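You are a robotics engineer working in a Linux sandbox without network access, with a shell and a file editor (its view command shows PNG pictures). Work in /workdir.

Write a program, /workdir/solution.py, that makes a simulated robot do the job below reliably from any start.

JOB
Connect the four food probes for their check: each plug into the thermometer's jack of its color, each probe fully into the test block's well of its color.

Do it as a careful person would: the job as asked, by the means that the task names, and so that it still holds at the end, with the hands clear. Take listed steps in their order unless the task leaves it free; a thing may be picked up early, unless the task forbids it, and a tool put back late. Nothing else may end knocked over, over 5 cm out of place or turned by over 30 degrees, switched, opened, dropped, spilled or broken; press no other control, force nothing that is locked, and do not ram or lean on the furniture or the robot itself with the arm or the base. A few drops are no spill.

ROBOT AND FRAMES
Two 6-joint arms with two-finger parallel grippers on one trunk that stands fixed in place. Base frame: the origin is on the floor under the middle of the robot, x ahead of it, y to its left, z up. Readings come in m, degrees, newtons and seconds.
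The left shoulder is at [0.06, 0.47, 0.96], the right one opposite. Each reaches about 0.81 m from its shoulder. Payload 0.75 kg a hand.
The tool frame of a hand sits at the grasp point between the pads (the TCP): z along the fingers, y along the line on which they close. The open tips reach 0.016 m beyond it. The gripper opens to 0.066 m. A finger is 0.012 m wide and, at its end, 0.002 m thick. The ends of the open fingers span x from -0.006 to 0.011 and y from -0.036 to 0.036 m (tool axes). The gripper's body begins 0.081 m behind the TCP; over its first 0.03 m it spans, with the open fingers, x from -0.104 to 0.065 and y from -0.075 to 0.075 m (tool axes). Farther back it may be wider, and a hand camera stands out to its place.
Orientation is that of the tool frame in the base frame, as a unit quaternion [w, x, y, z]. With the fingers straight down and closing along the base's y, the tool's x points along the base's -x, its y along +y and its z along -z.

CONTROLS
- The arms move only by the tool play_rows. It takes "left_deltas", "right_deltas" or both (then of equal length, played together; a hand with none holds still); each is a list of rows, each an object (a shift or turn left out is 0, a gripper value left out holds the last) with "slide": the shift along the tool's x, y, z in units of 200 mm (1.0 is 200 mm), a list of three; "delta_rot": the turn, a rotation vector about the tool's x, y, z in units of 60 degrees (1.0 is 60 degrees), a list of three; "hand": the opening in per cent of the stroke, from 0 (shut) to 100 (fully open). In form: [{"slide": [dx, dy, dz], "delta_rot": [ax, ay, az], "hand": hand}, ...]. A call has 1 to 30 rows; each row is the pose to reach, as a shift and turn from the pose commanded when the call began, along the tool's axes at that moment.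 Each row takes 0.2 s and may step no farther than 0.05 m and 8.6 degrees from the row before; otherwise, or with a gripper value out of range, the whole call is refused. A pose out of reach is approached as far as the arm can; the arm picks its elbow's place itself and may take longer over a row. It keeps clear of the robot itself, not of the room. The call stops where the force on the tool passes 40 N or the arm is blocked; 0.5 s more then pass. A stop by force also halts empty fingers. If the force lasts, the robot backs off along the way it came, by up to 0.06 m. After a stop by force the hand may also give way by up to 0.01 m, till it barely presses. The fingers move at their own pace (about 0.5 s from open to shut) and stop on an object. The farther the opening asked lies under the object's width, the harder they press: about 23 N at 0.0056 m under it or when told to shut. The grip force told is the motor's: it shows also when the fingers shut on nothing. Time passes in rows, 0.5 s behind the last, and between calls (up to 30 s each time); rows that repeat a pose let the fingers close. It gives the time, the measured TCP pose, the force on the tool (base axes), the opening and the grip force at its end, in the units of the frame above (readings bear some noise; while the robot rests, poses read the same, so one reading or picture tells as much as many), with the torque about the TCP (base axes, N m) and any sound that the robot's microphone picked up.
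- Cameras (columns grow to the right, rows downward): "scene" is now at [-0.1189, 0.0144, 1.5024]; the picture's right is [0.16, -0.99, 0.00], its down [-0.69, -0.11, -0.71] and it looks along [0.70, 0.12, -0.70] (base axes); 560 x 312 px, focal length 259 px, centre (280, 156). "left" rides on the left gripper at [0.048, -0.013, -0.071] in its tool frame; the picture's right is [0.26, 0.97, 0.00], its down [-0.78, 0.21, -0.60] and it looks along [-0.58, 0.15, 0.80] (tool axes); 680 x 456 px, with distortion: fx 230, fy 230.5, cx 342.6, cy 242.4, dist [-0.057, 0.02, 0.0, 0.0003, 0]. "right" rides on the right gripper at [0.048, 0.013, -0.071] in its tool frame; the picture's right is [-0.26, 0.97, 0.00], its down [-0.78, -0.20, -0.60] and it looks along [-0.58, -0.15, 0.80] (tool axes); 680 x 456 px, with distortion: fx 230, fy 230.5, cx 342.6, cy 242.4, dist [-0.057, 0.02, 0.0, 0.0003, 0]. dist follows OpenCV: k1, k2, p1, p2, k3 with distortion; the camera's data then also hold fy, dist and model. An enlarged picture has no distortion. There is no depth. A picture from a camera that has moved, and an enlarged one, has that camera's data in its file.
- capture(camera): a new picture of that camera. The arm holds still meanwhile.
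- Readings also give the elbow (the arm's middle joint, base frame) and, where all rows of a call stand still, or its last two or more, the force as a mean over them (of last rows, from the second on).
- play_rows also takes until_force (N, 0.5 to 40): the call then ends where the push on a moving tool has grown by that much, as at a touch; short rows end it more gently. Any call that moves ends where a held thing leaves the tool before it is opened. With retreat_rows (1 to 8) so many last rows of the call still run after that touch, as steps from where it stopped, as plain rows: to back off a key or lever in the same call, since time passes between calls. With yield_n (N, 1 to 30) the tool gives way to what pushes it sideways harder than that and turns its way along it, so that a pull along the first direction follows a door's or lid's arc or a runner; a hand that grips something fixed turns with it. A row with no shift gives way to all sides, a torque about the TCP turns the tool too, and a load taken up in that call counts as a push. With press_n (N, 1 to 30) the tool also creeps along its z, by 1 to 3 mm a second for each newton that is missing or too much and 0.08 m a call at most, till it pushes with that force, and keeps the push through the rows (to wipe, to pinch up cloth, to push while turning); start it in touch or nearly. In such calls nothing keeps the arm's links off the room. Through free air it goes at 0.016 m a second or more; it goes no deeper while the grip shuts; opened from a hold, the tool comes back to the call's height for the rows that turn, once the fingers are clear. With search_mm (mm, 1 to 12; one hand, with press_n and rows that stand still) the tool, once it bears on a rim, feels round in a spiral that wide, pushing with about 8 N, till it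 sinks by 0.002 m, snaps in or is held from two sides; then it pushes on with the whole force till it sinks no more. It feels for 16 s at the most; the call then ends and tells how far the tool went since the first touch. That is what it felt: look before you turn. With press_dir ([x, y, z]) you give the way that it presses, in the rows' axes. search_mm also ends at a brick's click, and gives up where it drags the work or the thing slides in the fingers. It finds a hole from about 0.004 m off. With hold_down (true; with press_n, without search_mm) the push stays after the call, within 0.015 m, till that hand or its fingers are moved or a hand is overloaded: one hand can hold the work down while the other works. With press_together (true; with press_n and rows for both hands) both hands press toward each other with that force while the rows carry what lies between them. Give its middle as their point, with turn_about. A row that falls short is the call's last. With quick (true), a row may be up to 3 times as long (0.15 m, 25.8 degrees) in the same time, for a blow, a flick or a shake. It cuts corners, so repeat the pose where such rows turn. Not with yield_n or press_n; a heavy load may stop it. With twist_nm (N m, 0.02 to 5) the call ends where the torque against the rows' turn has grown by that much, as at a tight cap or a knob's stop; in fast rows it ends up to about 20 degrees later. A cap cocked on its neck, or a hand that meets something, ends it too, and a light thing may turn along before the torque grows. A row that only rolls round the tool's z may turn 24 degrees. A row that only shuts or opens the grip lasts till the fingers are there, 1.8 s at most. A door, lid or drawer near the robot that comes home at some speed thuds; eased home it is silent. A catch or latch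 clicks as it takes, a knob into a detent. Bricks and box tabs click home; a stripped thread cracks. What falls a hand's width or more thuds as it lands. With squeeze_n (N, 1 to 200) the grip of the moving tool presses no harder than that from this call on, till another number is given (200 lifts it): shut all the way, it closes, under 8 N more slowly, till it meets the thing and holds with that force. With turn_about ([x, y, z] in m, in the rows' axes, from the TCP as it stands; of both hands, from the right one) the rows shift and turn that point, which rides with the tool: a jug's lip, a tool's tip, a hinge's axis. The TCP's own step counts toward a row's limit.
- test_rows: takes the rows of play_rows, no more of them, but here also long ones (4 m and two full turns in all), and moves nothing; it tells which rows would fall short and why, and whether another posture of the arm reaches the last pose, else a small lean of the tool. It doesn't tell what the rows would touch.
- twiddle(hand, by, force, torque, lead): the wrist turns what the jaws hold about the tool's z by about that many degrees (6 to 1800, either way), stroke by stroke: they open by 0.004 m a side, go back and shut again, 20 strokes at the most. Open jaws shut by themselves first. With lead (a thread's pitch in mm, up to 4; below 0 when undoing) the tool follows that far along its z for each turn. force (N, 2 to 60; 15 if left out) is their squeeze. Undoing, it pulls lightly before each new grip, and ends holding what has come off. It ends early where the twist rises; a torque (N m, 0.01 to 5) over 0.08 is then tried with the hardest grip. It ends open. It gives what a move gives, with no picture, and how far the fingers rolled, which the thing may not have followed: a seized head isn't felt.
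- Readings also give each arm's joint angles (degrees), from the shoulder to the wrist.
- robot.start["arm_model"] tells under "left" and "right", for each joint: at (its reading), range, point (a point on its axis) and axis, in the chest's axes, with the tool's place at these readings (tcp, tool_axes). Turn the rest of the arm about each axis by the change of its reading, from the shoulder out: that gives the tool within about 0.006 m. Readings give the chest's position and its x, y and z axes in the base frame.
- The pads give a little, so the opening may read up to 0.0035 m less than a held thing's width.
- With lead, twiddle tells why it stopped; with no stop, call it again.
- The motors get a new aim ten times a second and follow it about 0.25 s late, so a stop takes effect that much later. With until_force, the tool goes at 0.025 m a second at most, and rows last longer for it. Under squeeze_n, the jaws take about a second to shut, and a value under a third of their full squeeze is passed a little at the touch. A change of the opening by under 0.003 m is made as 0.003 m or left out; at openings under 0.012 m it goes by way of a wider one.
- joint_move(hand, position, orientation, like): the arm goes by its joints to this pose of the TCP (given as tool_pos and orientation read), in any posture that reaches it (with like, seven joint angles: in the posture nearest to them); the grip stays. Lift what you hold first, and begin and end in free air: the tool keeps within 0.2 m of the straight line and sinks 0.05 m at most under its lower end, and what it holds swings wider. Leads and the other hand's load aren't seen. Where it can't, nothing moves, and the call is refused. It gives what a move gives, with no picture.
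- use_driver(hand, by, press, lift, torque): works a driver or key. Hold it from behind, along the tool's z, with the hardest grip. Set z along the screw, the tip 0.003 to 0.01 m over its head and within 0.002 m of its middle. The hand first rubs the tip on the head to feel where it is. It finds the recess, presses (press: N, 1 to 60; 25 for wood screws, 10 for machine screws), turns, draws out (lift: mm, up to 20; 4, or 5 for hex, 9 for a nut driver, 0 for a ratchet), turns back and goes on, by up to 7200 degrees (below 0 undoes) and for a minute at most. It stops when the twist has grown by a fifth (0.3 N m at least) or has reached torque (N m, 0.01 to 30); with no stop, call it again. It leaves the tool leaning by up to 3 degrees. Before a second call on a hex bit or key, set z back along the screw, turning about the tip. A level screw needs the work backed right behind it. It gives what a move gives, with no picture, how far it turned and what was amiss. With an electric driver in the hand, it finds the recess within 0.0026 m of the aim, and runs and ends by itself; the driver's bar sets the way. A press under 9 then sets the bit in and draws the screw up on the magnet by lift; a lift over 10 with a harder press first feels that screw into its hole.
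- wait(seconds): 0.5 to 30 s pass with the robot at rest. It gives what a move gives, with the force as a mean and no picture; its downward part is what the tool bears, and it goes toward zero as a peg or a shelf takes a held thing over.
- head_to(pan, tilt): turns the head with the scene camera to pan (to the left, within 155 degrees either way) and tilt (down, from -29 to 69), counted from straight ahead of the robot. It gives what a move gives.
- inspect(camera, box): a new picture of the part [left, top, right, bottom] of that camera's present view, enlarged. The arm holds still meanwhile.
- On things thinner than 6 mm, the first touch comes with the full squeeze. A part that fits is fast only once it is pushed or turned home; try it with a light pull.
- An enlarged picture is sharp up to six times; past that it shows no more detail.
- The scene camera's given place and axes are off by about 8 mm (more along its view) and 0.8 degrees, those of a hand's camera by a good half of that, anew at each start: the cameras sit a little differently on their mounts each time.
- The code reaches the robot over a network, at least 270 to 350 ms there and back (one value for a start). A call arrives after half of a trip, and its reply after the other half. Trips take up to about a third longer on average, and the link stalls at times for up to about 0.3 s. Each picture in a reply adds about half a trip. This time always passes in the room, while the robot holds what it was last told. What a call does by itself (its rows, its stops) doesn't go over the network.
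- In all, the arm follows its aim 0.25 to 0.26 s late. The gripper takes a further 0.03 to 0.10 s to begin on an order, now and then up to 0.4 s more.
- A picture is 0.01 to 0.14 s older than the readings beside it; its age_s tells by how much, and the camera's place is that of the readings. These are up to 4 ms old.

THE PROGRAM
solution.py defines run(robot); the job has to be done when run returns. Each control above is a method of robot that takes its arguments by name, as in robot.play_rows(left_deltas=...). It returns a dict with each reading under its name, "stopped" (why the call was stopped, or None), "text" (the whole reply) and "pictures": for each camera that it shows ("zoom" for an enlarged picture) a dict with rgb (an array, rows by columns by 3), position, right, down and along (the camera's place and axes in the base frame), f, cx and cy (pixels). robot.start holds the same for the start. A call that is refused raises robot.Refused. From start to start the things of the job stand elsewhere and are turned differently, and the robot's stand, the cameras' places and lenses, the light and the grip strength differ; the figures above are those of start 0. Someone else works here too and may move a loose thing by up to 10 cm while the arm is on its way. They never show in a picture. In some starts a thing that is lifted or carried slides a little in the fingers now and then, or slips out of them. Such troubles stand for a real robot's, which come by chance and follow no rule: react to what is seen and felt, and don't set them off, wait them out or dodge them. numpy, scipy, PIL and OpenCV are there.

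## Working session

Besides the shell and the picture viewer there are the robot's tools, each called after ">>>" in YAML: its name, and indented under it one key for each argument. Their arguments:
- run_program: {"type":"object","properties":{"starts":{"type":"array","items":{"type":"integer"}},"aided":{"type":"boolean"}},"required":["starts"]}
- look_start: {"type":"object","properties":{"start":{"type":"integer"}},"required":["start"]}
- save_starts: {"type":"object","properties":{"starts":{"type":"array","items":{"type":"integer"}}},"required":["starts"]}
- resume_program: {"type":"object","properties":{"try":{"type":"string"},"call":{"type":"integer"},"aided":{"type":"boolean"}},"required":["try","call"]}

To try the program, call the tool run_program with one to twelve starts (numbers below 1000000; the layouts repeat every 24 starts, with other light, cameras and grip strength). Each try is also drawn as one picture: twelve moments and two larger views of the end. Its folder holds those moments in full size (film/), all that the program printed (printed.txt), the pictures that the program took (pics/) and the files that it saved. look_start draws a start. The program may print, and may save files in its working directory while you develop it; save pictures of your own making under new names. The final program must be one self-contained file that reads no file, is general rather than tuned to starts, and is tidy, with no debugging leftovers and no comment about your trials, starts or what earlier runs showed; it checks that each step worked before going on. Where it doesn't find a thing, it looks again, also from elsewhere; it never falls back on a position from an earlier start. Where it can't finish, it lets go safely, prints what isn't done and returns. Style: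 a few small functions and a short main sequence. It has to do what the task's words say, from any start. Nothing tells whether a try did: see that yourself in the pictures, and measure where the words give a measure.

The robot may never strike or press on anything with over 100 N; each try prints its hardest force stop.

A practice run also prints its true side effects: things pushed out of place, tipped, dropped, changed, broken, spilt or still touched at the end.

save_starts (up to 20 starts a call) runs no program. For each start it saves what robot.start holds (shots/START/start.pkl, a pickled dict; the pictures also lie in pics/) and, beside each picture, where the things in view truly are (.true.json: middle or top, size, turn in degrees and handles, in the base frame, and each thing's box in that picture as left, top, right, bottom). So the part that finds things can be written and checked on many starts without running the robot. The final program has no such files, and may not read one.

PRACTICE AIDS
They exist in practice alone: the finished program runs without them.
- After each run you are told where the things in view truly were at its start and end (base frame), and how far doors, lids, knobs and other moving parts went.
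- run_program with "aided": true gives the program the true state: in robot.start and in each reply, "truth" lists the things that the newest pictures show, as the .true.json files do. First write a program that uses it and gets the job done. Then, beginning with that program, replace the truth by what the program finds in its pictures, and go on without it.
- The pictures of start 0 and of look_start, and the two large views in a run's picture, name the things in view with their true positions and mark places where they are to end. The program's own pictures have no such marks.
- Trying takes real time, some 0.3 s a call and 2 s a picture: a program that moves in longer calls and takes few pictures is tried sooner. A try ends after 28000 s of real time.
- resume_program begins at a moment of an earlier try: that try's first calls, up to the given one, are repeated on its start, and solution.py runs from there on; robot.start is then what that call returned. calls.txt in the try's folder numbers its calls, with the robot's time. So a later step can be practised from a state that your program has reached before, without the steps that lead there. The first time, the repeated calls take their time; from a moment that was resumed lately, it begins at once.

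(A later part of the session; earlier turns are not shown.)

```bash
cd /workdir; cat > show.py <<'E'
import json,pickle,sys
import numpy as np
for s in range(24):
    t=json.load(open(f'shots/{s}/pics/000_scene.true.json'))['things']
    d=pickle.load(open(f'shots/{s}/start.pkl','rb'))
    print('---',s,d['left_tool_pos'],d['right_tool_pos'],d['head pan, tilt'],d['chest position'], d['pictures']['scene']['position'], d['pictures']['scene']['f'],d['pictures']['left']['f'],d['pictures']['right']['f'])
    for x in t:
        if 'lead' in x['name']: continue
        print('  ',x['name'],x['centre'],x.get('size'),x.get('yaw'),x.get('tilt'),x.get('foot_top_z'))
E
python3 show.py
```

```text
--- 0 [0.3018, 0.1855, 1.1433] [0.3007, -0.4705, 1.1572] [9.3, 44.5] [-0.0, 0.0003, 0.9601] [-0.1189  0.0144  1.5024] 259.4 230.0 230.0
   yellow plug [0.301, 0.293, 0.916] [0.013, 0.013, 0.05] -69.0 90 [0.91, 0.923]
   yellow probe [0.32, -0.233, 0.917] [0.014, 0.014, 0.103] -148.0 90 [0.91, 0.924]
   blue plug [0.337, 0.329, 0.916] [0.013, 0.013, 0.05] -79.0 90 [0.91, 0.923]
   blue probe [0.359, -0.197, 0.917] [0.014, 0.014, 0.103] -151.0 90 [0.91, 0.924]
   red plug [0.398, 0.252, 0.916] [0.013, 0.013, 0.05] -42.0 90 [0.91, 0.923]
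   red probe [0.397, -0.271, 0.917] [0.014, 0.014, 0.103] -102.0 90 [0.91, 0.924]
   green plug [0.371, 0.402, 0.916] [0.013, 0.013, 0.05] -119.0 90 [0.91, 0.923]
   green probe [0.419, -0.121, 0.917] [0.014, 0.014, 0.103] -85.0 90 [0.91, 0.924]
   bench thermometer [0.5, 0.2, 0.938] [0.17, 0.078, 0.056] -91.0 0 [0.91, 0.966]
   test block [0.511, -0.074, 0.938] [0.17, 0.078, 0.056] -87.0 0 [0.91, 0.966]
   measuring jug [0.675, 0.04, 0.982] [0.173, 0.12, 0.145] 20.0 0 [0.91, 1.055]
--- 1 [0.3097, 0.172, 1.1434] [0.2801, -0.0718, 1.1428] [-2.8, 48.7] [-0.0001, -0.0001, 0.96] [-0.122  -0.0042  1.496 ] 212.6 230.0 230.0
   yellow plug [0.25, 0.249, 0.916] [0.013, 0.013, 0.05] -71.0 90 [0.91, 0.923]
   yellow probe [0.246, -0.277, 0.917] [0.014, 0.014, 0.103] -150.0 90 [0.91, 0.924]
   blue plug [0.269, 0.363, 0.916] [0.013, 0.013, 0.05] -78.0 90 [0.91, 0.923]
   blue probe [0.305, -0.162, 0.917] [0.014, 0.014, 0.103] -150.0 90 [0.91, 0.924]
   red plug [0.359, 0.196, 0.916] [0.013, 0.013, 0.05] 38.0 90 [0.91, 0.923]
   red probe [0.353, -0.331, 0.917] [0.014, 0.014, 0.103] 26.0 90 [0.91, 0.924]
   green plug [0.357, 0.346, 0.916] [0.013, 0.013, 0.05] -63.0 90 [0.91, 0.923]
   green probe [0.383, -0.179, 0.917] [0.014, 0.014, 0.103] -141.0 90 [0.91, 0.924]
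   bench thermometer [0.444, 0.133, 0.938] [0.17, 0.078, 0.056] -87.0 0 [0.91, 0.966]
   test block [0.466, -0.193, 0.938] [0.17, 0.078, 0.056] -91.0 0 [0.91, 0.966]
   pomegranate [0.6, -0.145, 0.954] [0.084, 0.086, 0.089] -90.0 0 [0.91, 0.999]
   measuring jug [0.625, -0.01, 0.982] [0.173, 0.12, 0.145] 20.0 0 [0.91, 1.055]
--- 2 [0.2636, 0.1198, 1.1433] [0.3046, -0.1801, 1.1439] [-5.5, 40.8] [0.0001, 0.0, 0.9602] [-0.115  -0.0087  1.5083] 217.5 230.0 230.0
   yellow plug [0.256, 0.157, 0.916] [0.013, 0.013, 0.05] -72.0 90 [0.91, 0.923]
   yellow probe [0.246, -0.369, 0.917] [0.014, 0.014, 0.103] -151.0 90 [0.91, 0.924]
   blue plug [0.28, 0.232, 0.916] [0.013, 0.013, 0.05] -79.0 90 [0.91, 0.923]
   blue probe [0.311, -0.294, 0.917] [0.014, 0.014, 0.103] -152.0 90 [0.91, 0.924]
   red plug [0.346, 0.179, 0.916] [0.013, 0.013, 0.05] -116.0 90 [0.91, 0.923]
   red probe [0.346, -0.348, 0.917] [0.014, 0.014, 0.103] -25.0 90 [0.91, 0.924]
   green plug [0.291, 0.307, 0.916] [0.013, 0.013, 0.05] -62.0 90 [0.91, 0.923]
   green probe [0.369, -0.213, 0.917] [0.014, 0.014, 0.103] -62.0 90 [0.91, 0.924]
   test block [0.448, -0.238, 0.938] [0.17, 0.078, 0.056] -91.0 0 [0.91, 0.966]
   bench thermometer [0.446, 0.056, 0.938] [0.17, 0.078, 0.056] -96.0 0 [0.91, 0.966]
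   pomegranate [0.6, -0.195, 0.954] [0.084, 0.086, 0.089] -90.0 0 [0.91, 0.999]
   measuring jug [0.625, -0.06, 0.982] [0.173, 0.12, 0.145] 20.0 0 [0.91, 1.055]
--- 3 [0.3045, 0.1798, 1.1646] [0.2753, -0.0872, 1.143] [-4.6, 49.7] [0.0, 0.0001, 0.9601] [-0.1233 -0.0067  1.4945] 243.6 230.0 230.0
   yellow plug [0.262, 0.253, 0.916] [0.013, 0.013, 0.05] -70.0 90 [0.91, 0.923]
   yellow probe [0.266, -0.274, 0.917] [0.014, 0.014, 0.103] -149.0 90 [0.91, 0.924]
   blue plug [0.331, 0.342, 0.916] [0.013, 0.013, 0.05] -100.0 90 [0.91, 0.923]
   blue probe [0.319, -0.171, 0.917] [0.014, 0.014, 0.103] -147.0 90 [0.91, 0.924]
   red plug [0.322, 0.183, 0.916] [0.013, 0.013, 0.05] -116.0 90 [0.91, 0.923]
   red probe [0.335, -0.337, 0.917] [0.014, 0.014, 0.103] -11.0 90 [0.91, 0.924]
   green plug [0.413, 0.277, 0.916] [0.013, 0.013, 0.05] -64.0 90 [0.91, 0.923]
   green probe [0.374, -0.248, 0.917] [0.014, 0.014, 0.103] -107.0 90 [0.91, 0.924]
   bench thermometer [0.458, 0.117, 0.938] [0.17, 0.078, 0.056] -92.0 0 [0.91, 0.966]
   test block [0.467, -0.2, 0.938] [0.17, 0.078, 0.056] -93.0 0 [0.91, 0.966]
   pomegranate [0.6, -0.145, 0.954] [0.084, 0.086, 0.089] -90.0 0 [0.91, 0.999]
   measuring jug [0.625, -0.01, 0.982] [0.173, 0.12, 0.145] 20.0 0 [0.91, 1.055]
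--- 4 [0.3008, 0.4698, 1.1711] [0.2819, -0.3098, 1.1753] [-4.4, 52.8] [0.0001, 0.0001, 0.9601] [-0.1266 -0.0062  1.49  ] 224.1 230.0 230.0
   yellow plug [0.274, 0.121, 0.916] [0.013, 0.013, 0.05] -73.0 90 [0.91, 0.923]
   yellow probe [0.249, -0.405, 0.917] [0.014, 0.014, 0.103] -152.0 90 [0.91, 0.924]
   blue plug [0.337, 0.231, 0.916] [0.013, 0.013, 0.05] -86.0 90 [0.91, 0.923]
   blue probe [0.3, -0.295, 0.917] [0.014, 0.014, 0.103] -160.0 90 [0.91, 0.924]
   red plug [0.401, 0.211, 0.916] [0.013, 0.013, 0.05] -99.0 90 [0.91, 0.923]
   red probe [0.345, -0.306, 0.917] [0.014, 0.014, 0.103] -167.0 90 [0.91, 0.924]
   green plug [0.358, 0.105, 0.916] [0.013, 0.013, 0.05] -40.0 90 [0.91, 0.923]
   green probe [0.403, -0.42, 0.917] [0.014, 0.014, 0.103] -103.0 90 [0.91, 0.924]
   test block [0.471, -0.34, 0.938] [0.17, 0.078, 0.056] -90.0 0 [0.91, 0.966]
   bench thermometer [0.442, -0.044, 0.938] [0.17, 0.078, 0.056] -84.0 0 [0.91, 0.966]
   pomegranate [0.6, -0.295, 0.954] [0.084, 0.086, 0.089] -90.0 0 [0.91, 0.999]
   measuring jug [0.625, -0.16, 0.982] [0.173, 0.12, 0.145] 20.0 0 [0.91, 1.055]
--- 5 [0.2764, 0.0841, 1.1429] [0.3036, -0.1816, 1.1436] [2.0, 45.7] [0.0002, -0.0001, 0.9598] [-0.1189  0.0031  1.5006] 257.6 230.0 230.0
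   yellow plug [0.347, 0.153, 0.916] [0.013, 0.013, 0.05] -67.0 90 [0.91, 0.923]
   yellow probe [0.352, -0.373, 0.917] [0.014, 0.014, 0.103] -150.0 90 [0.91, 0.924]
   blue plug [0.349, 0.22, 0.916] [0.013, 0.013, 0.05] -76.0 90 [0.91, 0.923]
   blue probe [0.41, -0.303, 0.917] [0.014, 0.014, 0.103] -150.0 90 [0.91, 0.924]
   red plug [0.464, 0.085, 0.916] [0.013, 0.013, 0.05] -91.0 90 [0.91, 0.923]
   red probe [0.421, -0.424, 0.917] [0.014, 0.014, 0.103] -27.0 90 [0.91, 0.924]
   green plug [0.436, 0.188, 0.916] [0.013, 0.013, 0.05] -59.0 90 [0.91, 0.923]
   green probe [0.461, -0.335, 0.917] [0.014, 0.014, 0.103] -56.0 90 [0.91, 0.924]
   bench thermometer [0.554, 0.018, 0.938] [0.17, 0.078, 0.056] -90.0 0 [0.91, 0.966]
   test block [0.56, -0.298, 0.938] [0.17, 0.078, 0.056] -98.0 0 [0.91, 0.966]
   pomegranate [0.7, -0.245, 0.954] [0.084, 0.086, 0.089] -90.0 0 [0.91, 0.999]
--- 6 [0.2996, 0.189, 1.1444] [0.3006, -0.4702, 1.1573] [12.9, 36.5] [-0.0, 0.0, 0.9599] [-0.1137  0.0213  1.5153] 207.5 230.0 230.0
   yellow plug [0.297, 0.298, 0.916] [0.013, 0.013, 0.05] -70.0 90 [0.91, 0.923]
   yellow probe [0.299, -0.228, 0.917] [0.014, 0.014, 0.103] -149.0 90 [0.91, 0.924]
   blue plug [0.393, 0.401, 0.916] [0.013, 0.013, 0.05] 73.0 90 [0.91, 0.923]
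   blue probe [0.364, -0.125, 0.917] [0.014, 0.014, 0.103] 93.0 90 [0.91, 0.924]
   red plug [0.395, 0.285, 0.916] [0.013, 0.013, 0.05] 158.0 90 [0.91, 0.923]
   red probe [0.399, -0.241, 0.917] [0.014, 0.014, 0.103] 71.0 90 [0.91, 0.924]
   green plug [0.436, 0.351, 0.916] [0.013, 0.013, 0.05] -63.0 90 [0.91, 0.923]
   green probe [0.436, -0.175, 0.917] [0.014, 0.014, 0.103] -103.0 90 [0.91, 0.924]
   bench thermometer [0.499, 0.162, 0.938] [0.17, 0.078, 0.056] -83.0 0 [0.91, 0.966]
   test block [0.502, -0.129, 0.938] [0.17, 0.078, 0.056] -93.0 0 [0.91, 0.966]
   measuring jug [0.675, 0.04, 0.982] [0.173, 0.12, 0.145] 20.0 0 [0.91, 1.055]
--- 7 [0.2796, 0.0742, 1.1425] [0.308, -0.1736, 1.1433] [-6.4, 36.1] [0.0, -0.0, 0.96] [-0.1117 -0.0108  1.5159] 188.7 230.0 230.0
   yellow plug [0.298, 0.158, 0.916] [0.013, 0.013, 0.05] -70.0 90 [0.91, 0.923]
   yellow probe [0.301, -0.368, 0.917] [0.014, 0.014, 0.103] -149.0 90 [0.91, 0.924]
   blue plug [0.302, 0.264, 0.916] [0.013, 0.013, 0.05] -77.0 90 [0.91, 0.923]
   blue probe [0.347, -0.261, 0.917] [0.014, 0.014, 0.103] -149.0 90 [0.91, 0.924]
   red plug [0.392, 0.211, 0.916] [0.013, 0.013, 0.05] -115.0 90 [0.91, 0.923]
   red probe [0.39, -0.315, 0.917] [0.014, 0.014, 0.103] -41.0 90 [0.91, 0.924]
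   green plug [0.482, 0.29, 0.916] [0.013, 0.013, 0.05] -110.0 90 [0.91, 0.923]
   green probe [0.439, -0.234, 0.917] [0.014, 0.014, 0.103] 34.0 90 [0.91, 0.924]
   test block [0.514, -0.225, 0.938] [0.17, 0.078, 0.056] -92.0 0 [0.91, 0.966]
   bench thermometer [0.513, 0.083, 0.939] [0.17, 0.078, 0.056] -91.0 1 [0.91, 0.967]
   pomegranate [0.65, -0.195, 0.954] [0.084, 0.086, 0.089] -90.0 0 [0.91, 0.999]
   measuring jug [0.675, -0.06, 0.982] [0.173, 0.12, 0.145] 20.0 0 [0.91, 1.055]
--- 8 [0.2557, 0.1356, 1.1436] [0.2795, -0.0728, 1.1432] [4.7, 49.3] [0.0001, -0.0001, 0.96] [-0.1229  0.0069  1.4951] 205.5 230.0 230.0
   yellow plug [0.271, 0.366, 0.916] [0.013, 0.013, 0.05] -71.0 90 [0.91, 0.923]
   yellow probe [0.272, -0.161, 0.917] [0.014, 0.014, 0.103] -150.0 90 [0.91, 0.924]
   blue plug [0.317, 0.318, 0.916] [0.013, 0.013, 0.05] -82.0 90 [0.91, 0.923]
   blue probe [0.31, -0.208, 0.917] [0.014, 0.014, 0.103] -176.0 90 [0.91, 0.924]
   red plug [0.354, 0.19, 0.916] [0.013, 0.013, 0.05] 94.0 90 [0.91, 0.923]
   red probe [0.312, -0.335, 0.917] [0.014, 0.014, 0.103] 38.0 90 [0.91, 0.924]
   green plug [0.418, 0.272, 0.918] [0.013, 0.013, 0.05] -92.0 84 [0.909, 0.926]
   green probe [0.403, -0.252, 0.917] [0.014, 0.014, 0.103] -148.0 90 [0.91, 0.924]
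   test block [0.467, -0.132, 0.938] [0.17, 0.078, 0.056] -89.0 0 [0.91, 0.966]
   bench thermometer [0.448, 0.111, 0.939] [0.17, 0.078, 0.056] -79.0 2 [0.91, 0.968]
   pomegranate [0.6, -0.145, 0.954] [0.084, 0.086, 0.089] -90.0 0 [0.91, 0.999]
   measuring jug [0.625, -0.01, 0.982] [0.173, 0.12, 0.145] 20.0 0 [0.91, 1.055]
--- 9 [0.2801, 0.0717, 1.1427] [0.2944, -0.1958, 1.1441] [-12.2, 36.2] [-0.0001, -0.0001, 0.9601] [-0.1133 -0.0203  1.5159] 190.5 230.0 230.0
   yellow plug [0.33, 0.219, 0.916] [0.013, 0.013, 0.05] -71.0 90 [0.91, 0.923]
   yellow probe [0.324, -0.308, 0.917] [0.014, 0.014, 0.103] -150.0 90 [0.91, 0.924]
   blue plug [0.378, 0.204, 0.916] [0.013, 0.013, 0.05] -84.0 90 [0.91, 0.923]
   blue probe [0.357, -0.322, 0.917] [0.014, 0.014, 0.103] -156.0 90 [0.91, 0.924]
   red plug [0.386, 0.122, 0.916] [0.013, 0.013, 0.05] -115.0 90 [0.91, 0.923]
   red probe [0.388, -0.404, 0.917] [0.014, 0.014, 0.103] -41.0 90 [0.91, 0.924]
   green plug [0.454, 0.266, 0.916] [0.013, 0.013, 0.05] -64.0 90 [0.91, 0.923]
   green probe [0.445, -0.26, 0.917] [0.014, 0.014, 0.103] -104.0 90 [0.91, 0.924]
   bench thermometer [0.506, 0.034, 0.938] [0.17, 0.078, 0.056] -89.0 0 [0.91, 0.966]
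   test block [0.513, -0.278, 0.938] [0.17, 0.078, 0.056] -88.0 0 [0.91, 0.966]
   pomegranate [0.65, -0.245, 0.954] [0.084, 0.086, 0.089] -90.0 0 [0.91, 0.999]
   measuring jug [0.675, -0.11, 0.982] [0.173, 0.12, 0.145] 20.0 0 [0.91, 1.055]
--- 10 [0.2678, 0.1093, 1.1428] [0.2632, -0.1202, 1.1432] [-6.8, 43.7] [0.0001, 0.0001, 0.96] [-0.1177 -0.0105  1.5036] 193.0 230.0 230.0
   yellow plug [0.415, 0.103, 0.917] [0.013, 0.013, 0.05] -102.0 89 [0.91, 0.923]
   yellow probe [0.336, -0.416, 0.917] [0.014, 0.014, 0.103] 161.0 90 [0.91, 0.924]
   blue plug [0.388, 0.343, 0.916] [0.013, 0.013, 0.05] -67.0 90 [0.91, 0.923]
   blue probe [0.346, -0.181, 0.917] [0.014, 0.014, 0.103] -174.0 90 [0.91, 0.924]
   red plug [0.396, 0.179, 0.916] [0.013, 0.013, 0.05] 82.0 90 [0.91, 0.923]
   red probe [0.396, -0.348, 0.917] [0.014, 0.014, 0.103] 70.0 90 [0.91, 0.924]
   green plug [0.445, 0.247, 0.916] [0.013, 0.013, 0.05] -64.0 90 [0.91, 0.923]
   green probe [0.43, -0.28, 0.917] [0.014, 0.014, 0.103] -104.0 90 [0.91, 0.924]
   bench thermometer [0.495, 0.046, 0.938] [0.17, 0.078, 0.056] -95.0 0 [0.91, 0.966]
   test block [0.498, -0.205, 0.938] [0.17, 0.078, 0.056] -91.0 0 [0.91, 0.966]
   pomegranate [0.65, -0.195, 0.954] [0.084, 0.086, 0.089] -90.0 0 [0.91, 0.999]
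   measuring jug [0.675, -0.06, 0.982] [0.173, 0.12, 0.145] 20.0 0 [0.91, 1.055]
--- 11 [0.2868, 0.2083, 1.1752] [0.2821, -0.0638, 1.1432] [0.2, 44.2] [0.0001, 0.0, 0.96] [-1.1760e-01  3.0000e-04  1.5028e+00] 236.3 230.0 230.0
   yellow plug [0.251, 0.387, 0.916] [0.013, 0.013, 0.05] -70.0 90 [0.91, 0.923]
   yellow probe [0.262, -0.139, 0.917] [0.014, 0.014, 0.103] -148.0 90 [0.91, 0.924]
   blue plug [0.315, 0.265, 0.917] [0.013, 0.013, 0.05] -97.0 89 [0.91, 0.924]
   blue probe [0.298, -0.26, 0.917] [0.014, 0.014, 0.103] 3.0 90 [0.91, 0.924]
   red plug [0.297, 0.346, 0.916] [0.013, 0.013, 0.05] -158.0 90 [0.91, 0.923]
   red probe [0.332, -0.179, 0.917] [0.014, 0.014, 0.103] 58.0 90 [0.91, 0.924]
   green plug [0.377, 0.354, 0.916] [0.013, 0.013, 0.05] -64.0 90 [0.91, 0.923]
   green probe [0.366, -0.172, 0.917] [0.014, 0.014, 0.103] -104.0 90 [0.91, 0.924]
   test block [0.463, -0.137, 0.938] [0.17, 0.078, 0.056] -86.0 0 [0.91, 0.966]
   bench thermometer [0.455, 0.134, 0.938] [0.17, 0.078, 0.056] -84.0 0 [0.91, 0.966]
   pomegranate [0.6, -0.095, 0.954] [0.084, 0.086, 0.089] -90.0 0 [0.91, 0.999]
   measuring jug [0.625, 0.04, 0.982] [0.173, 0.12, 0.145] 20.0 0 [0.91, 1.055]
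--- 12 [0.2745, 0.0931, 1.1428] [0.308, -0.1738, 1.1435] [0.7, 48.4] [0.0002, 0.0, 0.9599] [-1.2170e-01  1.1000e-03  1.4965e+00] 206.6 230.0 230.0
   yellow plug [0.292, 0.225, 0.916] [0.013, 0.013, 0.05] -70.0 90 [0.91, 0.923]
   yellow probe [0.296, -0.302, 0.917] [0.014, 0.014, 0.103] -149.0 90 [0.91, 0.924]
   blue plug [0.423, 0.305, 0.916] [0.013, 0.013, 0.05] -108.0 90 [0.91, 0.923]
   blue probe [0.364, -0.217, 0.917] [0.014, 0.014, 0.103] -163.0 90 [0.91, 0.924]
   red plug [0.371, 0.156, 0.916] [0.013, 0.013, 0.05] -96.0 90 [0.91, 0.923]
   red probe [0.391, -0.369, 0.917] [0.014, 0.014, 0.103] -2.0 90 [0.91, 0.924]
   green plug [0.398, 0.225, 0.917] [0.013, 0.013, 0.05] -83.0 89 [0.91, 0.924]
   green probe [0.423, -0.3, 0.917] [0.014, 0.014, 0.103] -89.0 90 [0.91, 0.924]
   test block [0.51, -0.236, 0.938] [0.17, 0.078, 0.056] -93.0 0 [0.91, 0.966]
   bench thermometer [0.495, 0.058, 0.938] [0.17, 0.078, 0.056] -82.0 0 [0.91, 0.966]
   pomegranate [0.65, -0.195, 0.954] [0.084, 0.086, 0.089] -90.0 0 [0.91, 0.999]
   measuring jug [0.675, -0.06, 0.982] [0.173, 0.12, 0.145] 20.0 0 [0.91, 1.055]
--- 13 [0.3002, 0.4695, 1.1573] [0.3081, -0.2829, 1.1444] [-2.4, 46.2] [-0.0, 0.0001, 0.9599] [-0.1194 -0.0037  1.4998] 206.4 230.0 230.0
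   yellow plug [0.299, 0.133, 0.916] [0.013, 0.013, 0.05] -69.0 90 [0.91, 0.923]
   yellow probe [0.311, -0.394, 0.917] [0.014, 0.014, 0.103] -148.0 90 [0.91, 0.924]
   blue plug [0.339, 0.125, 0.916] [0.013, 0.013, 0.05] -80.0 90 [0.91, 0.923]
   blue probe [0.352, -0.401, 0.917] [0.014, 0.014, 0.103] -152.0 90 [0.91, 0.924]
   red plug [0.395, 0.048, 0.916] [0.013, 0.013, 0.05] -115.0 90 [0.91, 0.923]
   red probe [0.394, -0.478, 0.917] [0.014, 0.014, 0.103] -41.0 90 [0.91, 0.924]
   green plug [0.44, 0.128, 0.916] [0.013, 0.013, 0.05] -63.0 90 [0.91, 0.923]
   green probe [0.437, -0.399, 0.917] [0.014, 0.014, 0.103] -103.0 90 [0.91, 0.924]
   test block [0.511, -0.34, 0.938] [0.17, 0.078, 0.056] -95.0 0 [0.91, 0.966]
   bench thermometer [0.511, -0.04, 0.938] [0.17, 0.078, 0.056] -92.0 0 [0.91, 0.966]
   pomegranate [0.65, -0.295, 0.954] [0.084, 0.086, 0.089] -90.0 0 [0.91, 0.999]
   measuring jug [0.675, -0.16, 0.982] [0.173, 0.12, 0.145] 20.0 0 [0.91, 1.055]
--- 14 [0.2791, 0.0759, 1.1431] [0.2684, -0.1059, 1.143] [-12.3, 37.1] [-0.0001, 0.0001, 0.9599] [-0.114  -0.0202  1.5142] 213.5 230.0 230.0
   yellow plug [0.307, 0.161, 0.916] [0.013, 0.013, 0.05] -72.0 90 [0.91, 0.923]
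   yellow probe [0.299, -0.365, 0.917] [0.014, 0.014, 0.103] -151.0 90 [0.91, 0.924]
   blue plug [0.401, 0.251, 0.916] [0.013, 0.013, 0.05] 34.0 90 [0.91, 0.923]
   blue probe [0.354, -0.273, 0.917] [0.014, 0.014, 0.103] 99.0 90 [0.91, 0.924]
   red plug [0.372, 0.179, 0.917] [0.013, 0.013, 0.05] -76.0 89 [0.91, 0.924]
   red probe [0.396, -0.346, 0.917] [0.014, 0.014, 0.103] -90.0 90 [0.91, 0.924]
   green plug [0.433, 0.212, 0.916] [0.013, 0.013, 0.05] -62.0 90 [0.91, 0.923]
   green probe [0.434, -0.314, 0.917] [0.014, 0.014, 0.103] -103.0 90 [0.91, 0.924]
   bench thermometer [0.506, 0.078, 0.938] [0.17, 0.078, 0.056] -82.0 0 [0.91, 0.966]
   test block [0.505, -0.227, 0.938] [0.17, 0.078, 0.056] -93.0 0 [0.91, 0.966]
   measuring jug [0.675, -0.06, 0.982] [0.173, 0.12, 0.145] 20.0 0 [0.91, 1.055]
   pomegranate [0.65, -0.195, 0.954] [0.084, 0.086, 0.089] -90.0 0 [0.91, 0.999]
--- 15 [0.2647, 0.1164, 1.1432] [0.3029, -0.1831, 1.1441] [4.7, 39.1] [-0.0, 0.0, 0.9598] [-0.1136  0.0077  1.511 ] 205.3 230.0 230.0
   yellow plug [0.321, 0.276, 0.916] [0.013, 0.013, 0.05] -72.0 90 [0.91, 0.923]
   yellow probe [0.306, -0.25, 0.917] [0.014, 0.014, 0.103] -151.0 90 [0.91, 0.924]
   blue plug [0.372, 0.262, 0.916] [0.013, 0.013, 0.05] -57.0 90 [0.91, 0.923]
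   blue probe [0.365, -0.264, 0.917] [0.014, 0.014, 0.103] -178.0 90 [0.91, 0.924]
   red plug [0.378, 0.136, 0.916] [0.013, 0.013, 0.05] -110.0 90 [0.91, 0.923]
   red probe [0.395, -0.39, 0.917] [0.014, 0.014, 0.103] -45.0 90 [0.91, 0.924]
   green plug [0.432, 0.24, 0.916] [0.013, 0.013, 0.05] -62.0 90 [0.91, 0.923]
   green probe [0.435, -0.287, 0.917] [0.014, 0.014, 0.103] -102.0 90 [0.91, 0.924]
   test block [0.505, -0.228, 0.938] [0.17, 0.078, 0.056] -94.0 0 [0.91, 0.966]
   bench thermometer [0.511, 0.077, 0.938] [0.17, 0.078, 0.056] -85.0 0 [0.91, 0.966]
   pomegranate [0.65, -0.195, 0.954] [0.084, 0.086, 0.089] -90.0 0 [0.91, 0.999]
   measuring jug [0.675, -0.06, 0.982] [0.173, 0.12, 0.145] 20.0 0 [0.91, 1.055]
--- 16 [0.3009, 0.4704, 1.1576] [0.3154, -0.2753, 1.1447] [-1.5, 46.7] [-0.0001, 0.0, 0.96] [-0.1199 -0.0023  1.499 ] 241.3 230.0 230.0
   yellow plug [0.425, 0.203, 0.916] [0.013, 0.013, 0.05] -96.0 90 [0.91, 0.923]
   yellow probe [0.363, -0.316, 0.917] [0.014, 0.014, 0.103] -154.0 90 [0.91, 0.924]
   blue plug [0.401, 0.089, 0.917] [0.013, 0.013, 0.05] -79.0 90 [0.91, 0.923]
   blue probe [0.38, -0.435, 0.917] [0.014, 0.014, 0.103] 168.0 90 [0.91, 0.924]
   red plug [0.439, 0.095, 0.916] [0.013, 0.013, 0.05] -118.0 90 [0.91, 0.923]
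   red probe [0.43, -0.431, 0.917] [0.014, 0.014, 0.103] -41.0 90 [0.91, 0.924]
   green plug [0.489, 0.117, 0.916] [0.013, 0.013, 0.05] -65.0 90 [0.91, 0.923]
   green probe [0.467, -0.409, 0.917] [0.014, 0.014, 0.103] -105.0 90 [0.91, 0.924]
   test block [0.556, -0.321, 0.938] [0.17, 0.078, 0.056] -93.0 0 [0.91, 0.966]
   bench thermometer [0.556, -0.008, 0.938] [0.17, 0.078, 0.056] -90.0 0 [0.91, 0.966]
   pomegranate [0.7, -0.295, 0.954] [0.084, 0.086, 0.089] -90.0 0 [0.91, 0.999]
--- 17 [0.3973, 0.4708, 1.138] [0.2805, -0.2156, 1.1441] [-2.6, 51.6] [0.0, -0.0, 0.9599] [-0.125  -0.0037  1.4918] 226.5 230.0 230.0
   yellow plug [0.267, 0.088, 0.916] [0.013, 0.013, 0.05] -70.0 90 [0.91, 0.923]
   yellow probe [0.27, -0.438, 0.917] [0.014, 0.014, 0.103] -149.0 90 [0.91, 0.924]
   blue plug [0.338, 0.227, 0.916] [0.013, 0.013, 0.05] -20.0 90 [0.91, 0.923]
   blue probe [0.309, -0.298, 0.917] [0.014, 0.014, 0.103] 130.0 90 [0.91, 0.924]
   red plug [0.334, 0.087, 0.917] [0.013, 0.013, 0.05] -94.0 88 [0.91, 0.924]
   red probe [0.342, -0.439, 0.917] [0.014, 0.014, 0.103] 71.0 90 [0.91, 0.924]
   green plug [0.372, 0.144, 0.916] [0.013, 0.013, 0.05] -61.0 90 [0.91, 0.923]
   green probe [0.39, -0.382, 0.917] [0.014, 0.014, 0.103] -101.0 90 [0.91, 0.924]
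   test block [0.466, -0.332, 0.938] [0.17, 0.078, 0.056] -92.0 0 [0.91, 0.966]
   bench thermometer [0.438, -0.025, 0.938] [0.17, 0.078, 0.056] -92.0 0 [0.91, 0.966]
   pepper mill head [0.739, 0.478, 1.075] None None None None
   salt mill head [0.741, 0.412, 1.075] None None None None
--- 18 [0.264, 0.1191, 1.1433] [0.2768, -0.0826, 1.1426] [1.0, 54.7] [-0.0002, -0.0001, 0.96] [-1.2850e-01  1.4000e-03  1.4874e+00] 200.5 230.0 230.0
   yellow plug [0.385, 0.313, 0.916] [0.013, 0.013, 0.05] -86.0 90 [0.91, 0.923]
   yellow probe [0.313, -0.178, 0.917] [0.014, 0.014, 0.103] -154.0 90 [0.91, 0.924]
   blue plug [0.345, 0.279, 0.916] [0.013, 0.013, 0.05] -80.0 90 [0.91, 0.923]
   blue probe [0.347, -0.246, 0.917] [0.014, 0.014, 0.103] -139.0 90 [0.91, 0.924]
   red plug [0.403, 0.208, 0.918] [0.013, 0.013, 0.05] 175.0 90 [0.91, 0.927]
   red probe [0.399, -0.318, 0.917] [0.014, 0.014, 0.103] 7.0 90 [0.91, 0.924]
   green plug [0.429, 0.346, 0.916] [0.013, 0.013, 0.05] -62.0 90 [0.91, 0.923]
   green probe [0.411, -0.18, 0.917] [0.014, 0.014, 0.103] -104.0 90 [0.91, 0.924]
   bench thermometer [0.502, 0.085, 0.938] [0.17, 0.078, 0.056] -96.0 0 [0.91, 0.966]
   test block [0.508, -0.147, 0.938] [0.17, 0.078, 0.056] -96.0 0 [0.91, 0.966]
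   pomegranate [0.65, -0.145, 0.954] [0.084, 0.086, 0.089] -90.0 0 [0.91, 0.999]
   measuring jug [0.675, -0.01, 0.982] [0.173, 0.12, 0.145] 20.0 0 [0.91, 1.055]
--- 19 [0.3006, 0.4696, 1.1567] [0.321, -0.3528, 1.1448] [-15.6, 41.5] [-0.0001, -0.0001, 0.9598] [-0.1186 -0.0246  1.5072] 235.5 230.0 230.0
   yellow plug [0.255, 0.119, 0.916] [0.013, 0.013, 0.05] -71.0 90 [0.91, 0.923]
   yellow probe [0.256, -0.408, 0.917] [0.014, 0.014, 0.103] -150.0 90 [0.91, 0.924]
   blue plug [0.352, 0.218, 0.916] [0.013, 0.013, 0.05] -83.0 90 [0.91, 0.923]
   blue probe [0.294, -0.302, 0.917] [0.014, 0.014, 0.103] -150.0 90 [0.91, 0.924]
   red plug [0.303, 0.049, 0.916] [0.013, 0.013, 0.05] -87.0 90 [0.91, 0.923]
   red probe [0.312, -0.475, 0.917] [0.014, 0.014, 0.103] -68.0 90 [0.91, 0.924]
   green plug [0.331, 0.129, 0.917] [0.013, 0.013, 0.05] -84.0 90 [0.91, 0.923]
   green probe [0.377, -0.395, 0.917] [0.014, 0.014, 0.103] -59.0 90 [0.91, 0.924]
   test block [0.452, -0.268, 0.938] [0.17, 0.078, 0.056] -92.0 0 [0.91, 0.966]
   pomegranate [0.6, -0.295, 0.954] [0.084, 0.086, 0.089] -90.0 0 [0.91, 0.999]
   bench thermometer [0.454, -0.062, 0.938] [0.17, 0.078, 0.056] -85.0 0 [0.91, 0.966]
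   measuring jug [0.625, -0.16, 0.982] [0.173, 0.12, 0.145] 20.0 0 [0.91, 1.055]
--- 20 [0.2821, 0.0648, 1.1423] [0.3041, -0.1806, 1.1435] [-17.9, 51.9] [-0.0002, 0.0001, 0.9601] [-0.1292 -0.0251  1.4914] 194.7 230.0 230.0
   yellow plug [0.3, 0.118, 0.916] [0.013, 0.013, 0.05] -69.0 90 [0.91, 0.923]
   yellow probe [0.314, -0.408, 0.917] [0.014, 0.014, 0.103] -148.0 90 [0.91, 0.924]
   blue plug [0.455, 0.303, 0.916] [0.013, 0.013, 0.05] -72.0 90 [0.91, 0.923]
   blue probe [0.352, -0.208, 0.917] [0.014, 0.014, 0.103] -145.0 90 [0.91, 0.924]
   red plug [0.387, 0.12, 0.916] [0.013, 0.013, 0.05] -67.0 90 [0.91, 0.923]
   red probe [0.395, -0.405, 0.917] [0.014, 0.014, 0.103] -46.0 90 [0.91, 0.924]
   green plug [0.459, 0.195, 0.916] [0.013, 0.013, 0.05] -59.0 90 [0.91, 0.923]
   green probe [0.433, -0.33, 0.917] [0.014, 0.014, 0.103] -157.0 90 [0.91, 0.924]
   test block [0.5, -0.27, 0.938] [0.17, 0.078, 0.056] -88.0 0 [0.91, 0.966]
   bench thermometer [0.514, 0.023, 0.938] [0.17, 0.078, 0.056] -93.0 0 [0.91, 0.966]
   pomegranate [0.65, -0.245, 0.954] [0.084, 0.086, 0.089] -90.0 0 [0.91, 0.999]
   measuring jug [0.675, -0.11, 0.982] [0.173, 0.12, 0.145] 20.0 0 [0.91, 1.055]
--- 21 [0.2632, 0.1208, 1.143] [0.2688, -0.1056, 1.1432] [-2.3, 39.9] [-0.0, 0.0, 0.9602] [-0.1139 -0.0037  1.5098] 217.0 230.0 230.0
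   yellow plug [0.246, 0.265, 0.916] [0.013, 0.013, 0.05] -71.0 90 [0.91, 0.923]
   yellow probe [0.244, -0.261, 0.917] [0.014, 0.014, 0.103] -150.0 90 [0.91, 0.924]
   blue plug [0.311, 0.264, 0.916] [0.013, 0.013, 0.05] -83.0 90 [0.91, 0.923]
   blue probe [0.304, -0.262, 0.917] [0.014, 0.014, 0.103] -155.0 90 [0.91, 0.924]
   red plug [0.351, 0.238, 0.916] [0.013, 0.013, 0.05] -114.0 90 [0.91, 0.923]
   red probe [0.355, -0.288, 0.917] [0.014, 0.014, 0.103] -41.0 90 [0.91, 0.924]
   green plug [0.385, 0.286, 0.916] [0.013, 0.013, 0.05] -62.0 90 [0.91, 0.923]
   green probe [0.392, -0.24, 0.917] [0.014, 0.014, 0.103] -102.0 90 [0.91, 0.924]
   test block [0.461, -0.192, 0.938] [0.17, 0.078, 0.056] -86.0 0 [0.91, 0.966]
   bench thermometer [0.465, 0.103, 0.938] [0.17, 0.078, 0.056] -93.0 0 [0.91, 0.966]
   pomegranate [0.6, -0.145, 0.954] [0.084, 0.086, 0.089] -90.0 0 [0.91, 0.999]
   measuring jug [0.625, -0.01, 0.982] [0.173, 0.12, 0.145] 20.0 0 [0.91, 1.055]
--- 22 [0.3006, 0.4695, 1.1569] [0.2926, -0.2998, 1.144] [-8.9, 46.7] [-0.0002, -0.0001, 0.96] [-0.1209 -0.0134  1.499 ] 219.1 230.0 230.0
   yellow plug [0.274, 0.078, 0.916] [0.013, 0.013, 0.05] -70.0 90 [0.91, 0.923]
   yellow probe [0.248, -0.448, 0.917] [0.014, 0.014, 0.103] -155.0 90 [0.91, 0.924]
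   blue plug [0.326, 0.206, 0.916] [0.013, 0.013, 0.05] -163.0 90 [0.91, 0.923]
   blue probe [0.385, -0.293, 0.918] [0.014, 0.014, 0.103] -5.0 86 [0.907, 0.929]
   red plug [0.336, 0.076, 0.916] [0.013, 0.013, 0.05] -118.0 90 [0.91, 0.923]
   red probe [0.318, -0.444, 0.917] [0.014, 0.014, 0.103] -110.0 90 [0.91, 0.924]
   green plug [0.37, 0.134, 0.916] [0.013, 0.013, 0.05] -53.0 90 [0.91, 0.923]
   green probe [0.359, -0.392, 0.917] [0.014, 0.014, 0.103] -96.0 90 [0.91, 0.924]
   test block [0.465, -0.344, 0.938] [0.17, 0.078, 0.056] -91.0 0 [0.91, 0.966]
   pomegranate [0.6, -0.295, 0.954] [0.084, 0.086, 0.089] -90.0 0 [0.91, 0.999]
   bench thermometer [0.446, -0.025, 0.938] [0.17, 0.078, 0.056] -85.0 0 [0.91, 0.966]
   measuring jug [0.625, -0.16, 0.982] [0.173, 0.12, 0.145] 20.0 0 [0.91, 1.055]
--- 23 [0.2764, 0.0834, 1.1426] [0.2664, -0.112, 1.1434] [-20.5, 62.3] [-0.0001, 0.0001, 0.9599] [-0.1426 -0.0242  1.4777] 197.1 230.0 230.0
   yellow plug [0.257, 0.187, 0.916] [0.013, 0.013, 0.05] -71.0 90 [0.91, 0.923]
   yellow probe [0.252, -0.34, 0.917] [0.014, 0.014, 0.103] -150.0 90 [0.91, 0.924]
   blue plug [0.293, 0.173, 0.916] [0.013, 0.013, 0.05] -81.0 90 [0.91, 0.923]
   blue probe [0.298, -0.353, 0.917] [0.014, 0.014, 0.103] -153.0 90 [0.91, 0.924]
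   red plug [0.313, 0.254, 0.916] [0.013, 0.013, 0.05] -113.0 90 [0.91, 0.923]
   red probe [0.332, -0.272, 0.917] [0.014, 0.014, 0.103] -39.0 90 [0.91, 0.924]
   green plug [0.372, 0.236, 0.916] [0.013, 0.013, 0.05] -62.0 90 [0.91, 0.923]
   green probe [0.377, -0.29, 0.917] [0.014, 0.014, 0.103] -102.0 90 [0.91, 0.924]
   bench thermometer [0.451, 0.036, 0.938] [0.17, 0.078, 0.056] -97.0 0 [0.91, 0.966]
   test block [0.455, -0.245, 0.938] [0.17, 0.078, 0.056] -85.0 0 [0.91, 0.966]
   measuring jug [0.625, -0.06, 0.982] [0.173, 0.12, 0.145] 20.0 0 [0.91, 1.055]
   pomegranate [0.6, -0.195, 0.954] [0.084, 0.086, 0.089] -90.0 0 [0.91, 0.999]
```

```bash
cd /workdir; cat > mont.py <<'E'
import pickle,numpy as np,cv2
ims=[pickle.load(open(f'shots/{s}/start.pkl','rb'))['pictures']['scene']['rgb'] for s in range(24)]
for k in range(2):
    rows=[np.hstack(ims[k*12+r*3:k*12+r*3+3]) for r in range(4)]
    cv2.imwrite(f'pics/scenes{k}.png',np.vstack(rows)[:,:,::-1])
E
python3 mont.py
```

```text
(no output)
```

View /workdir/pics/scenes0.png

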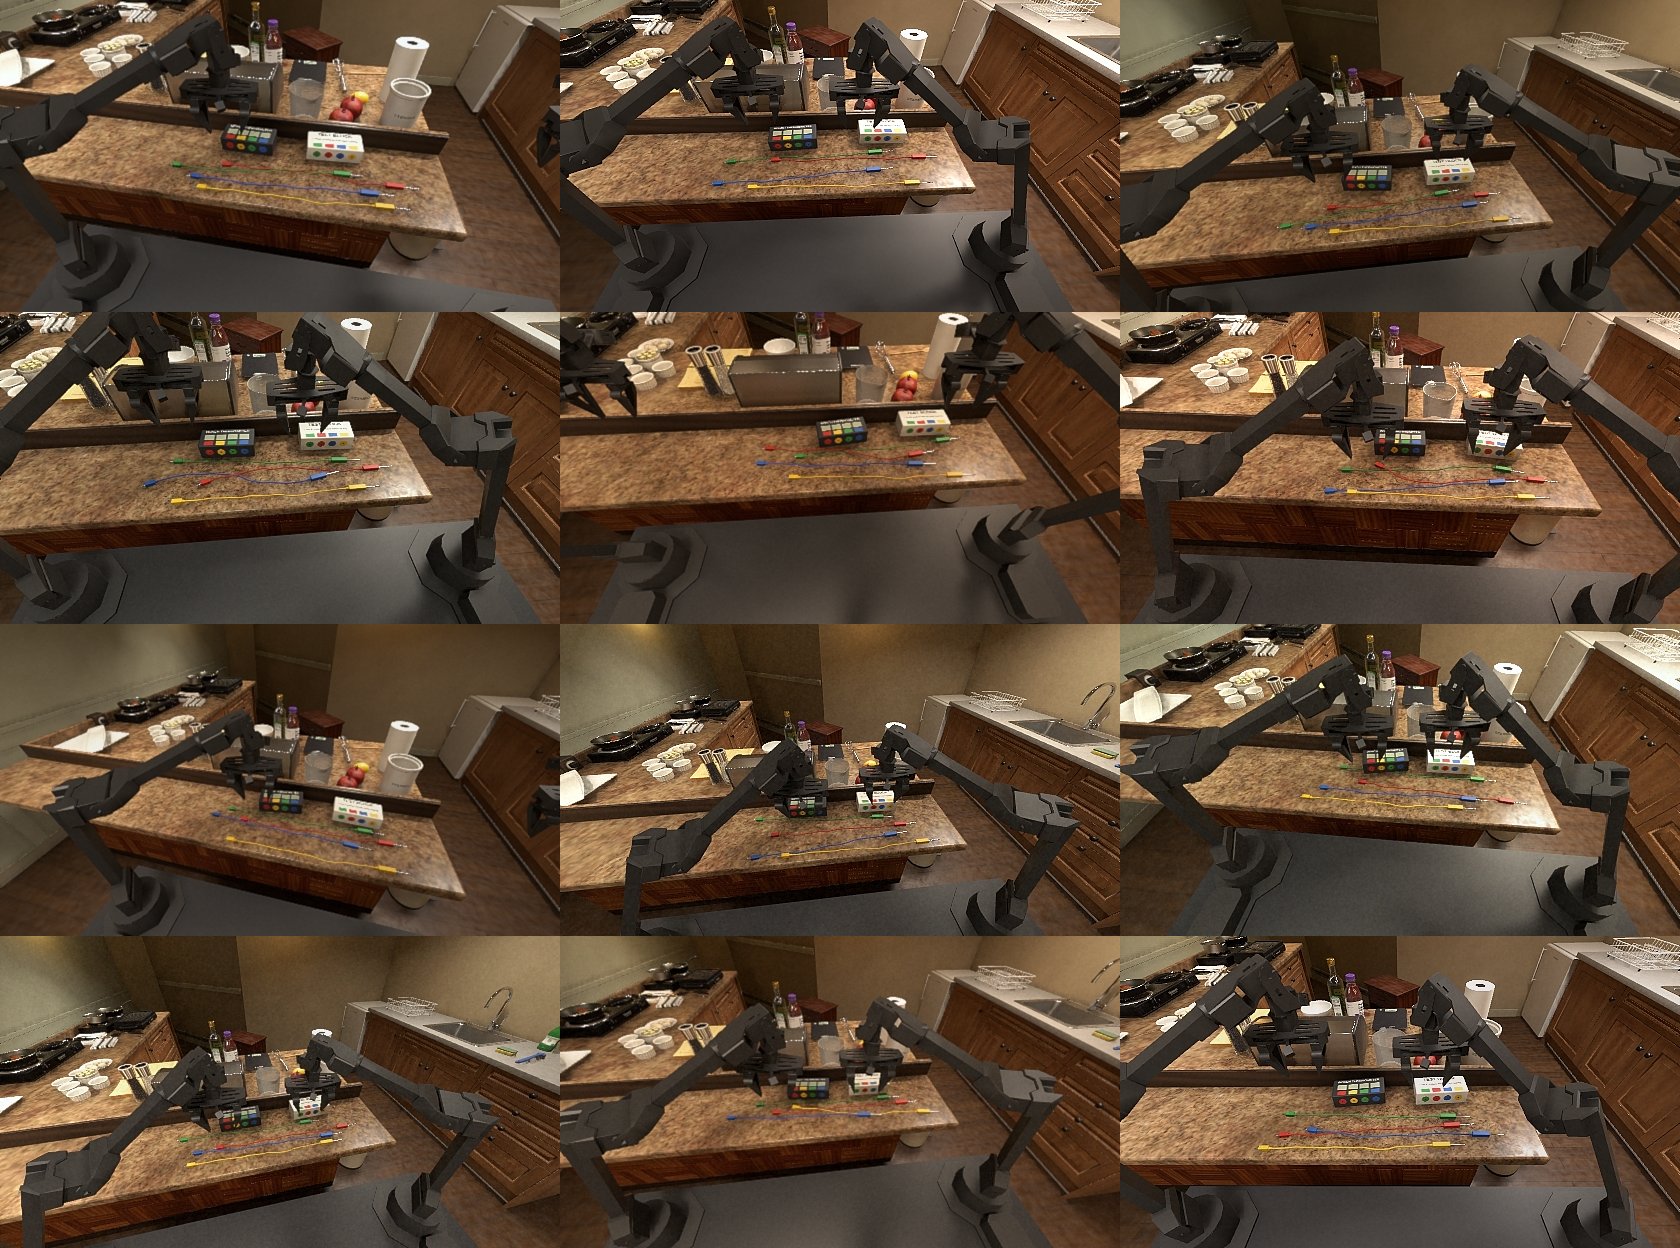

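View /workdir/pics/scenes1.png

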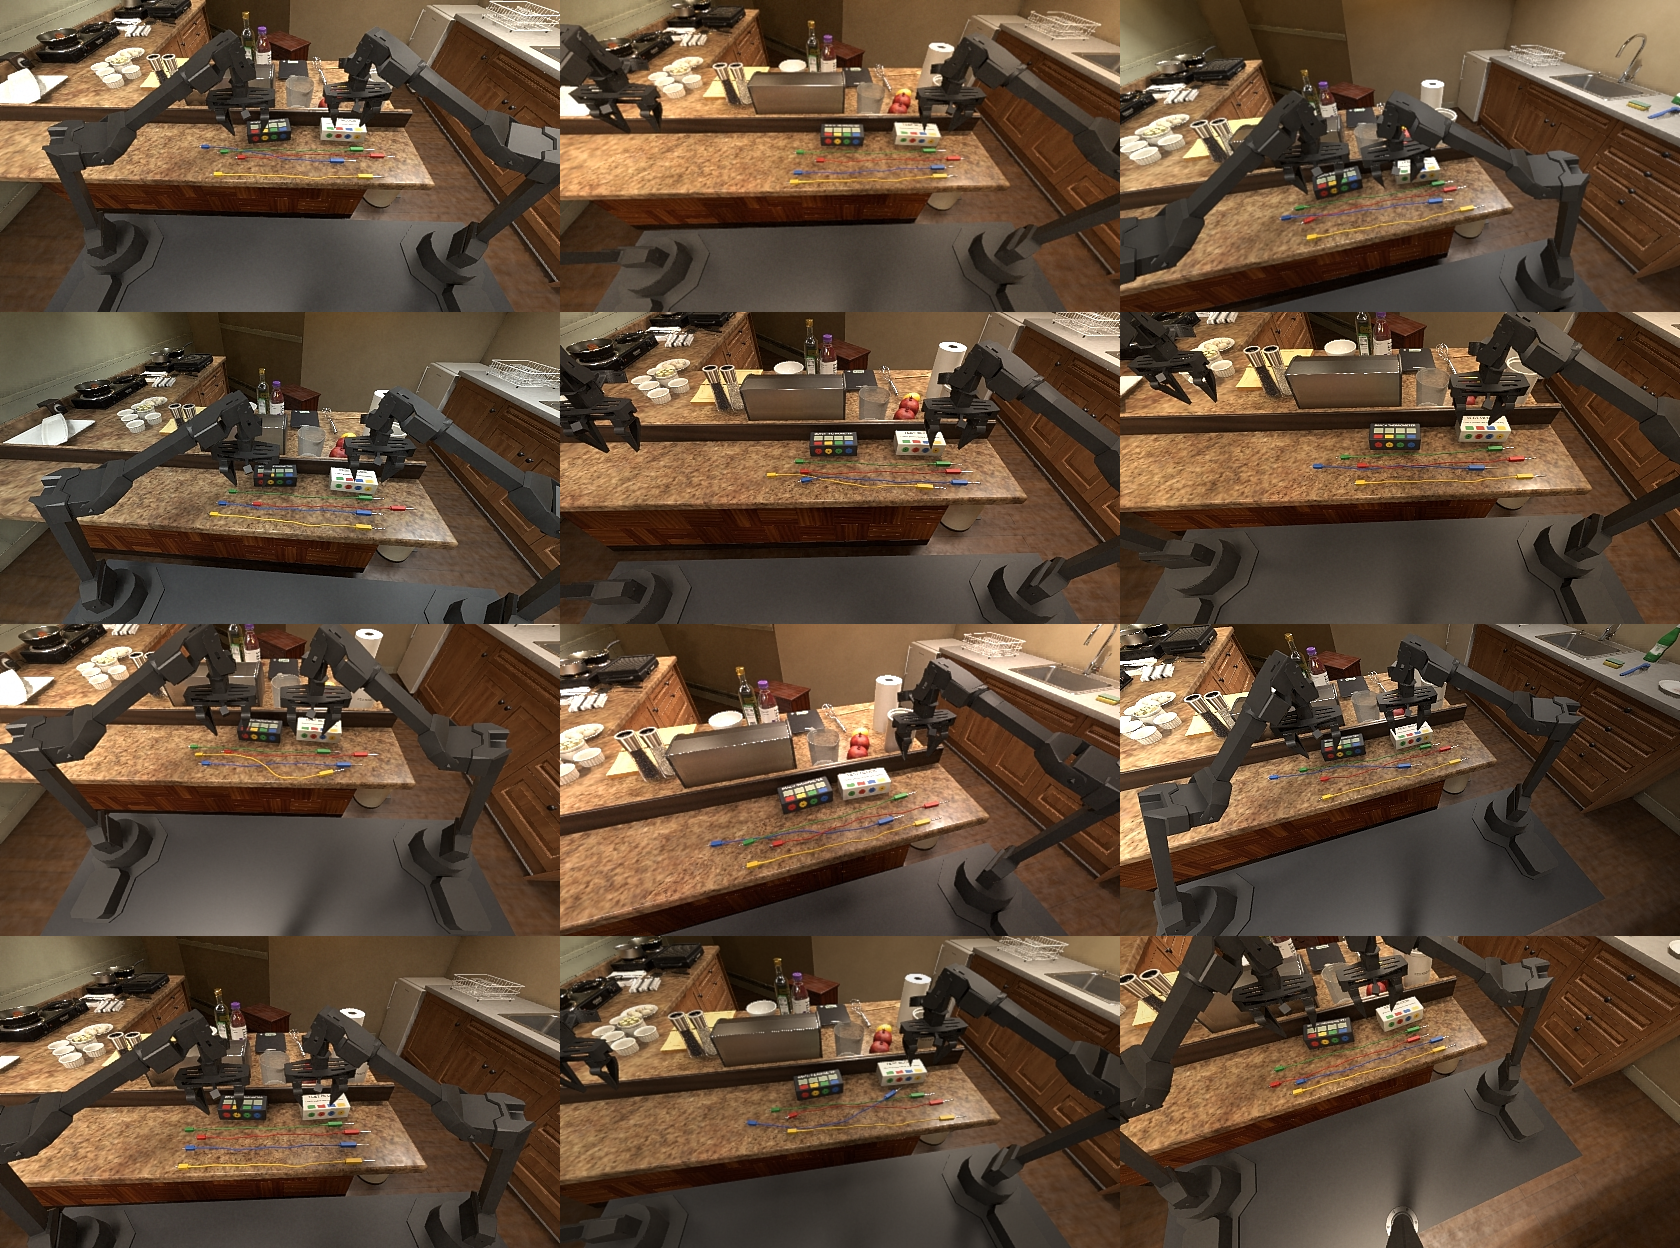

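```bash
cd /workdir; cat > solution.py <<'E'
import numpy as np
from scipy.spatial.transform import Rotation as Rot
def R_of(q): return Rot.from_quat([q[1],q[2],q[3],q[0]]).as_matrix()
def q_of(R):
    x,y,z,w=Rot.from_matrix(R).as_quat(); return [w,x,y,z]
def proj(p,X):
    d=np.array(X)-p['position']
    z=d@p['along']
    return p['cx']+p['f']*(d@p['right'])/z, p['cy']+p['f']*(d@p['down'])/z
def run(robot):
    s=robot.start
    print(s['truth'])
    T={t['name']:t for t in s['truth']} if isinstance(s['truth'],list) else None
    p=s['pictures']['scene']
    for n in ['bench thermometer','test block','yellow plug','red probe','blue plug']:
        u,v=proj(p,T[n]['centre'])
        w=46
        r=robot.inspect(camera='scene',box=[u-w,v-w*.56,u+w,v+w*.56])
        print(r['text'],{k:(v.shape if k=='rgb' else v) for k,v in r['pictures']['zoom'].items()})
    D=np.diag([-1.,1,-1])
    for hand,n in (('left','bench thermometer'),('right','test block')):
        c=np.array(T[n]['centre'])
        R=D
        r=robot.joint_move(hand=hand,position=[c[0]-0.12,c[1],1.0],orientation=q_of(R))
        print(r['text'])
        r=robot.capture(camera=hand)
        p=r['pictures'][hand]
        u,v=proj(p,c)
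        r=robot.inspect(camera=hand,box=[u-130,v-90,u+130,v+90])
        print(r['text'],{k:(v.shape if k=='rgb' else v) for k,v in r['pictures']['zoom'].items()})
    for hand,n in (('left','yellow plug'),('right','yellow probe')):
        c=np.array(T[n]['centre'])
        R=Rot.from_euler('z',90 if hand=='left' else -90,degrees=True).as_matrix()@D
        r=robot.joint_move(hand=hand,position=[c[0],c[1],0.97],orientation=q_of(R))
        print(r['text'])
        r=robot.capture(camera=hand)
        p=r['pictures'][hand]
        u,v=proj(p,c)
        r=robot.inspect(camera=hand,box=[u-130,v-90,u+130,v+90])
    r=robot.capture(camera='scene')
E
```

```text
(no output)
```

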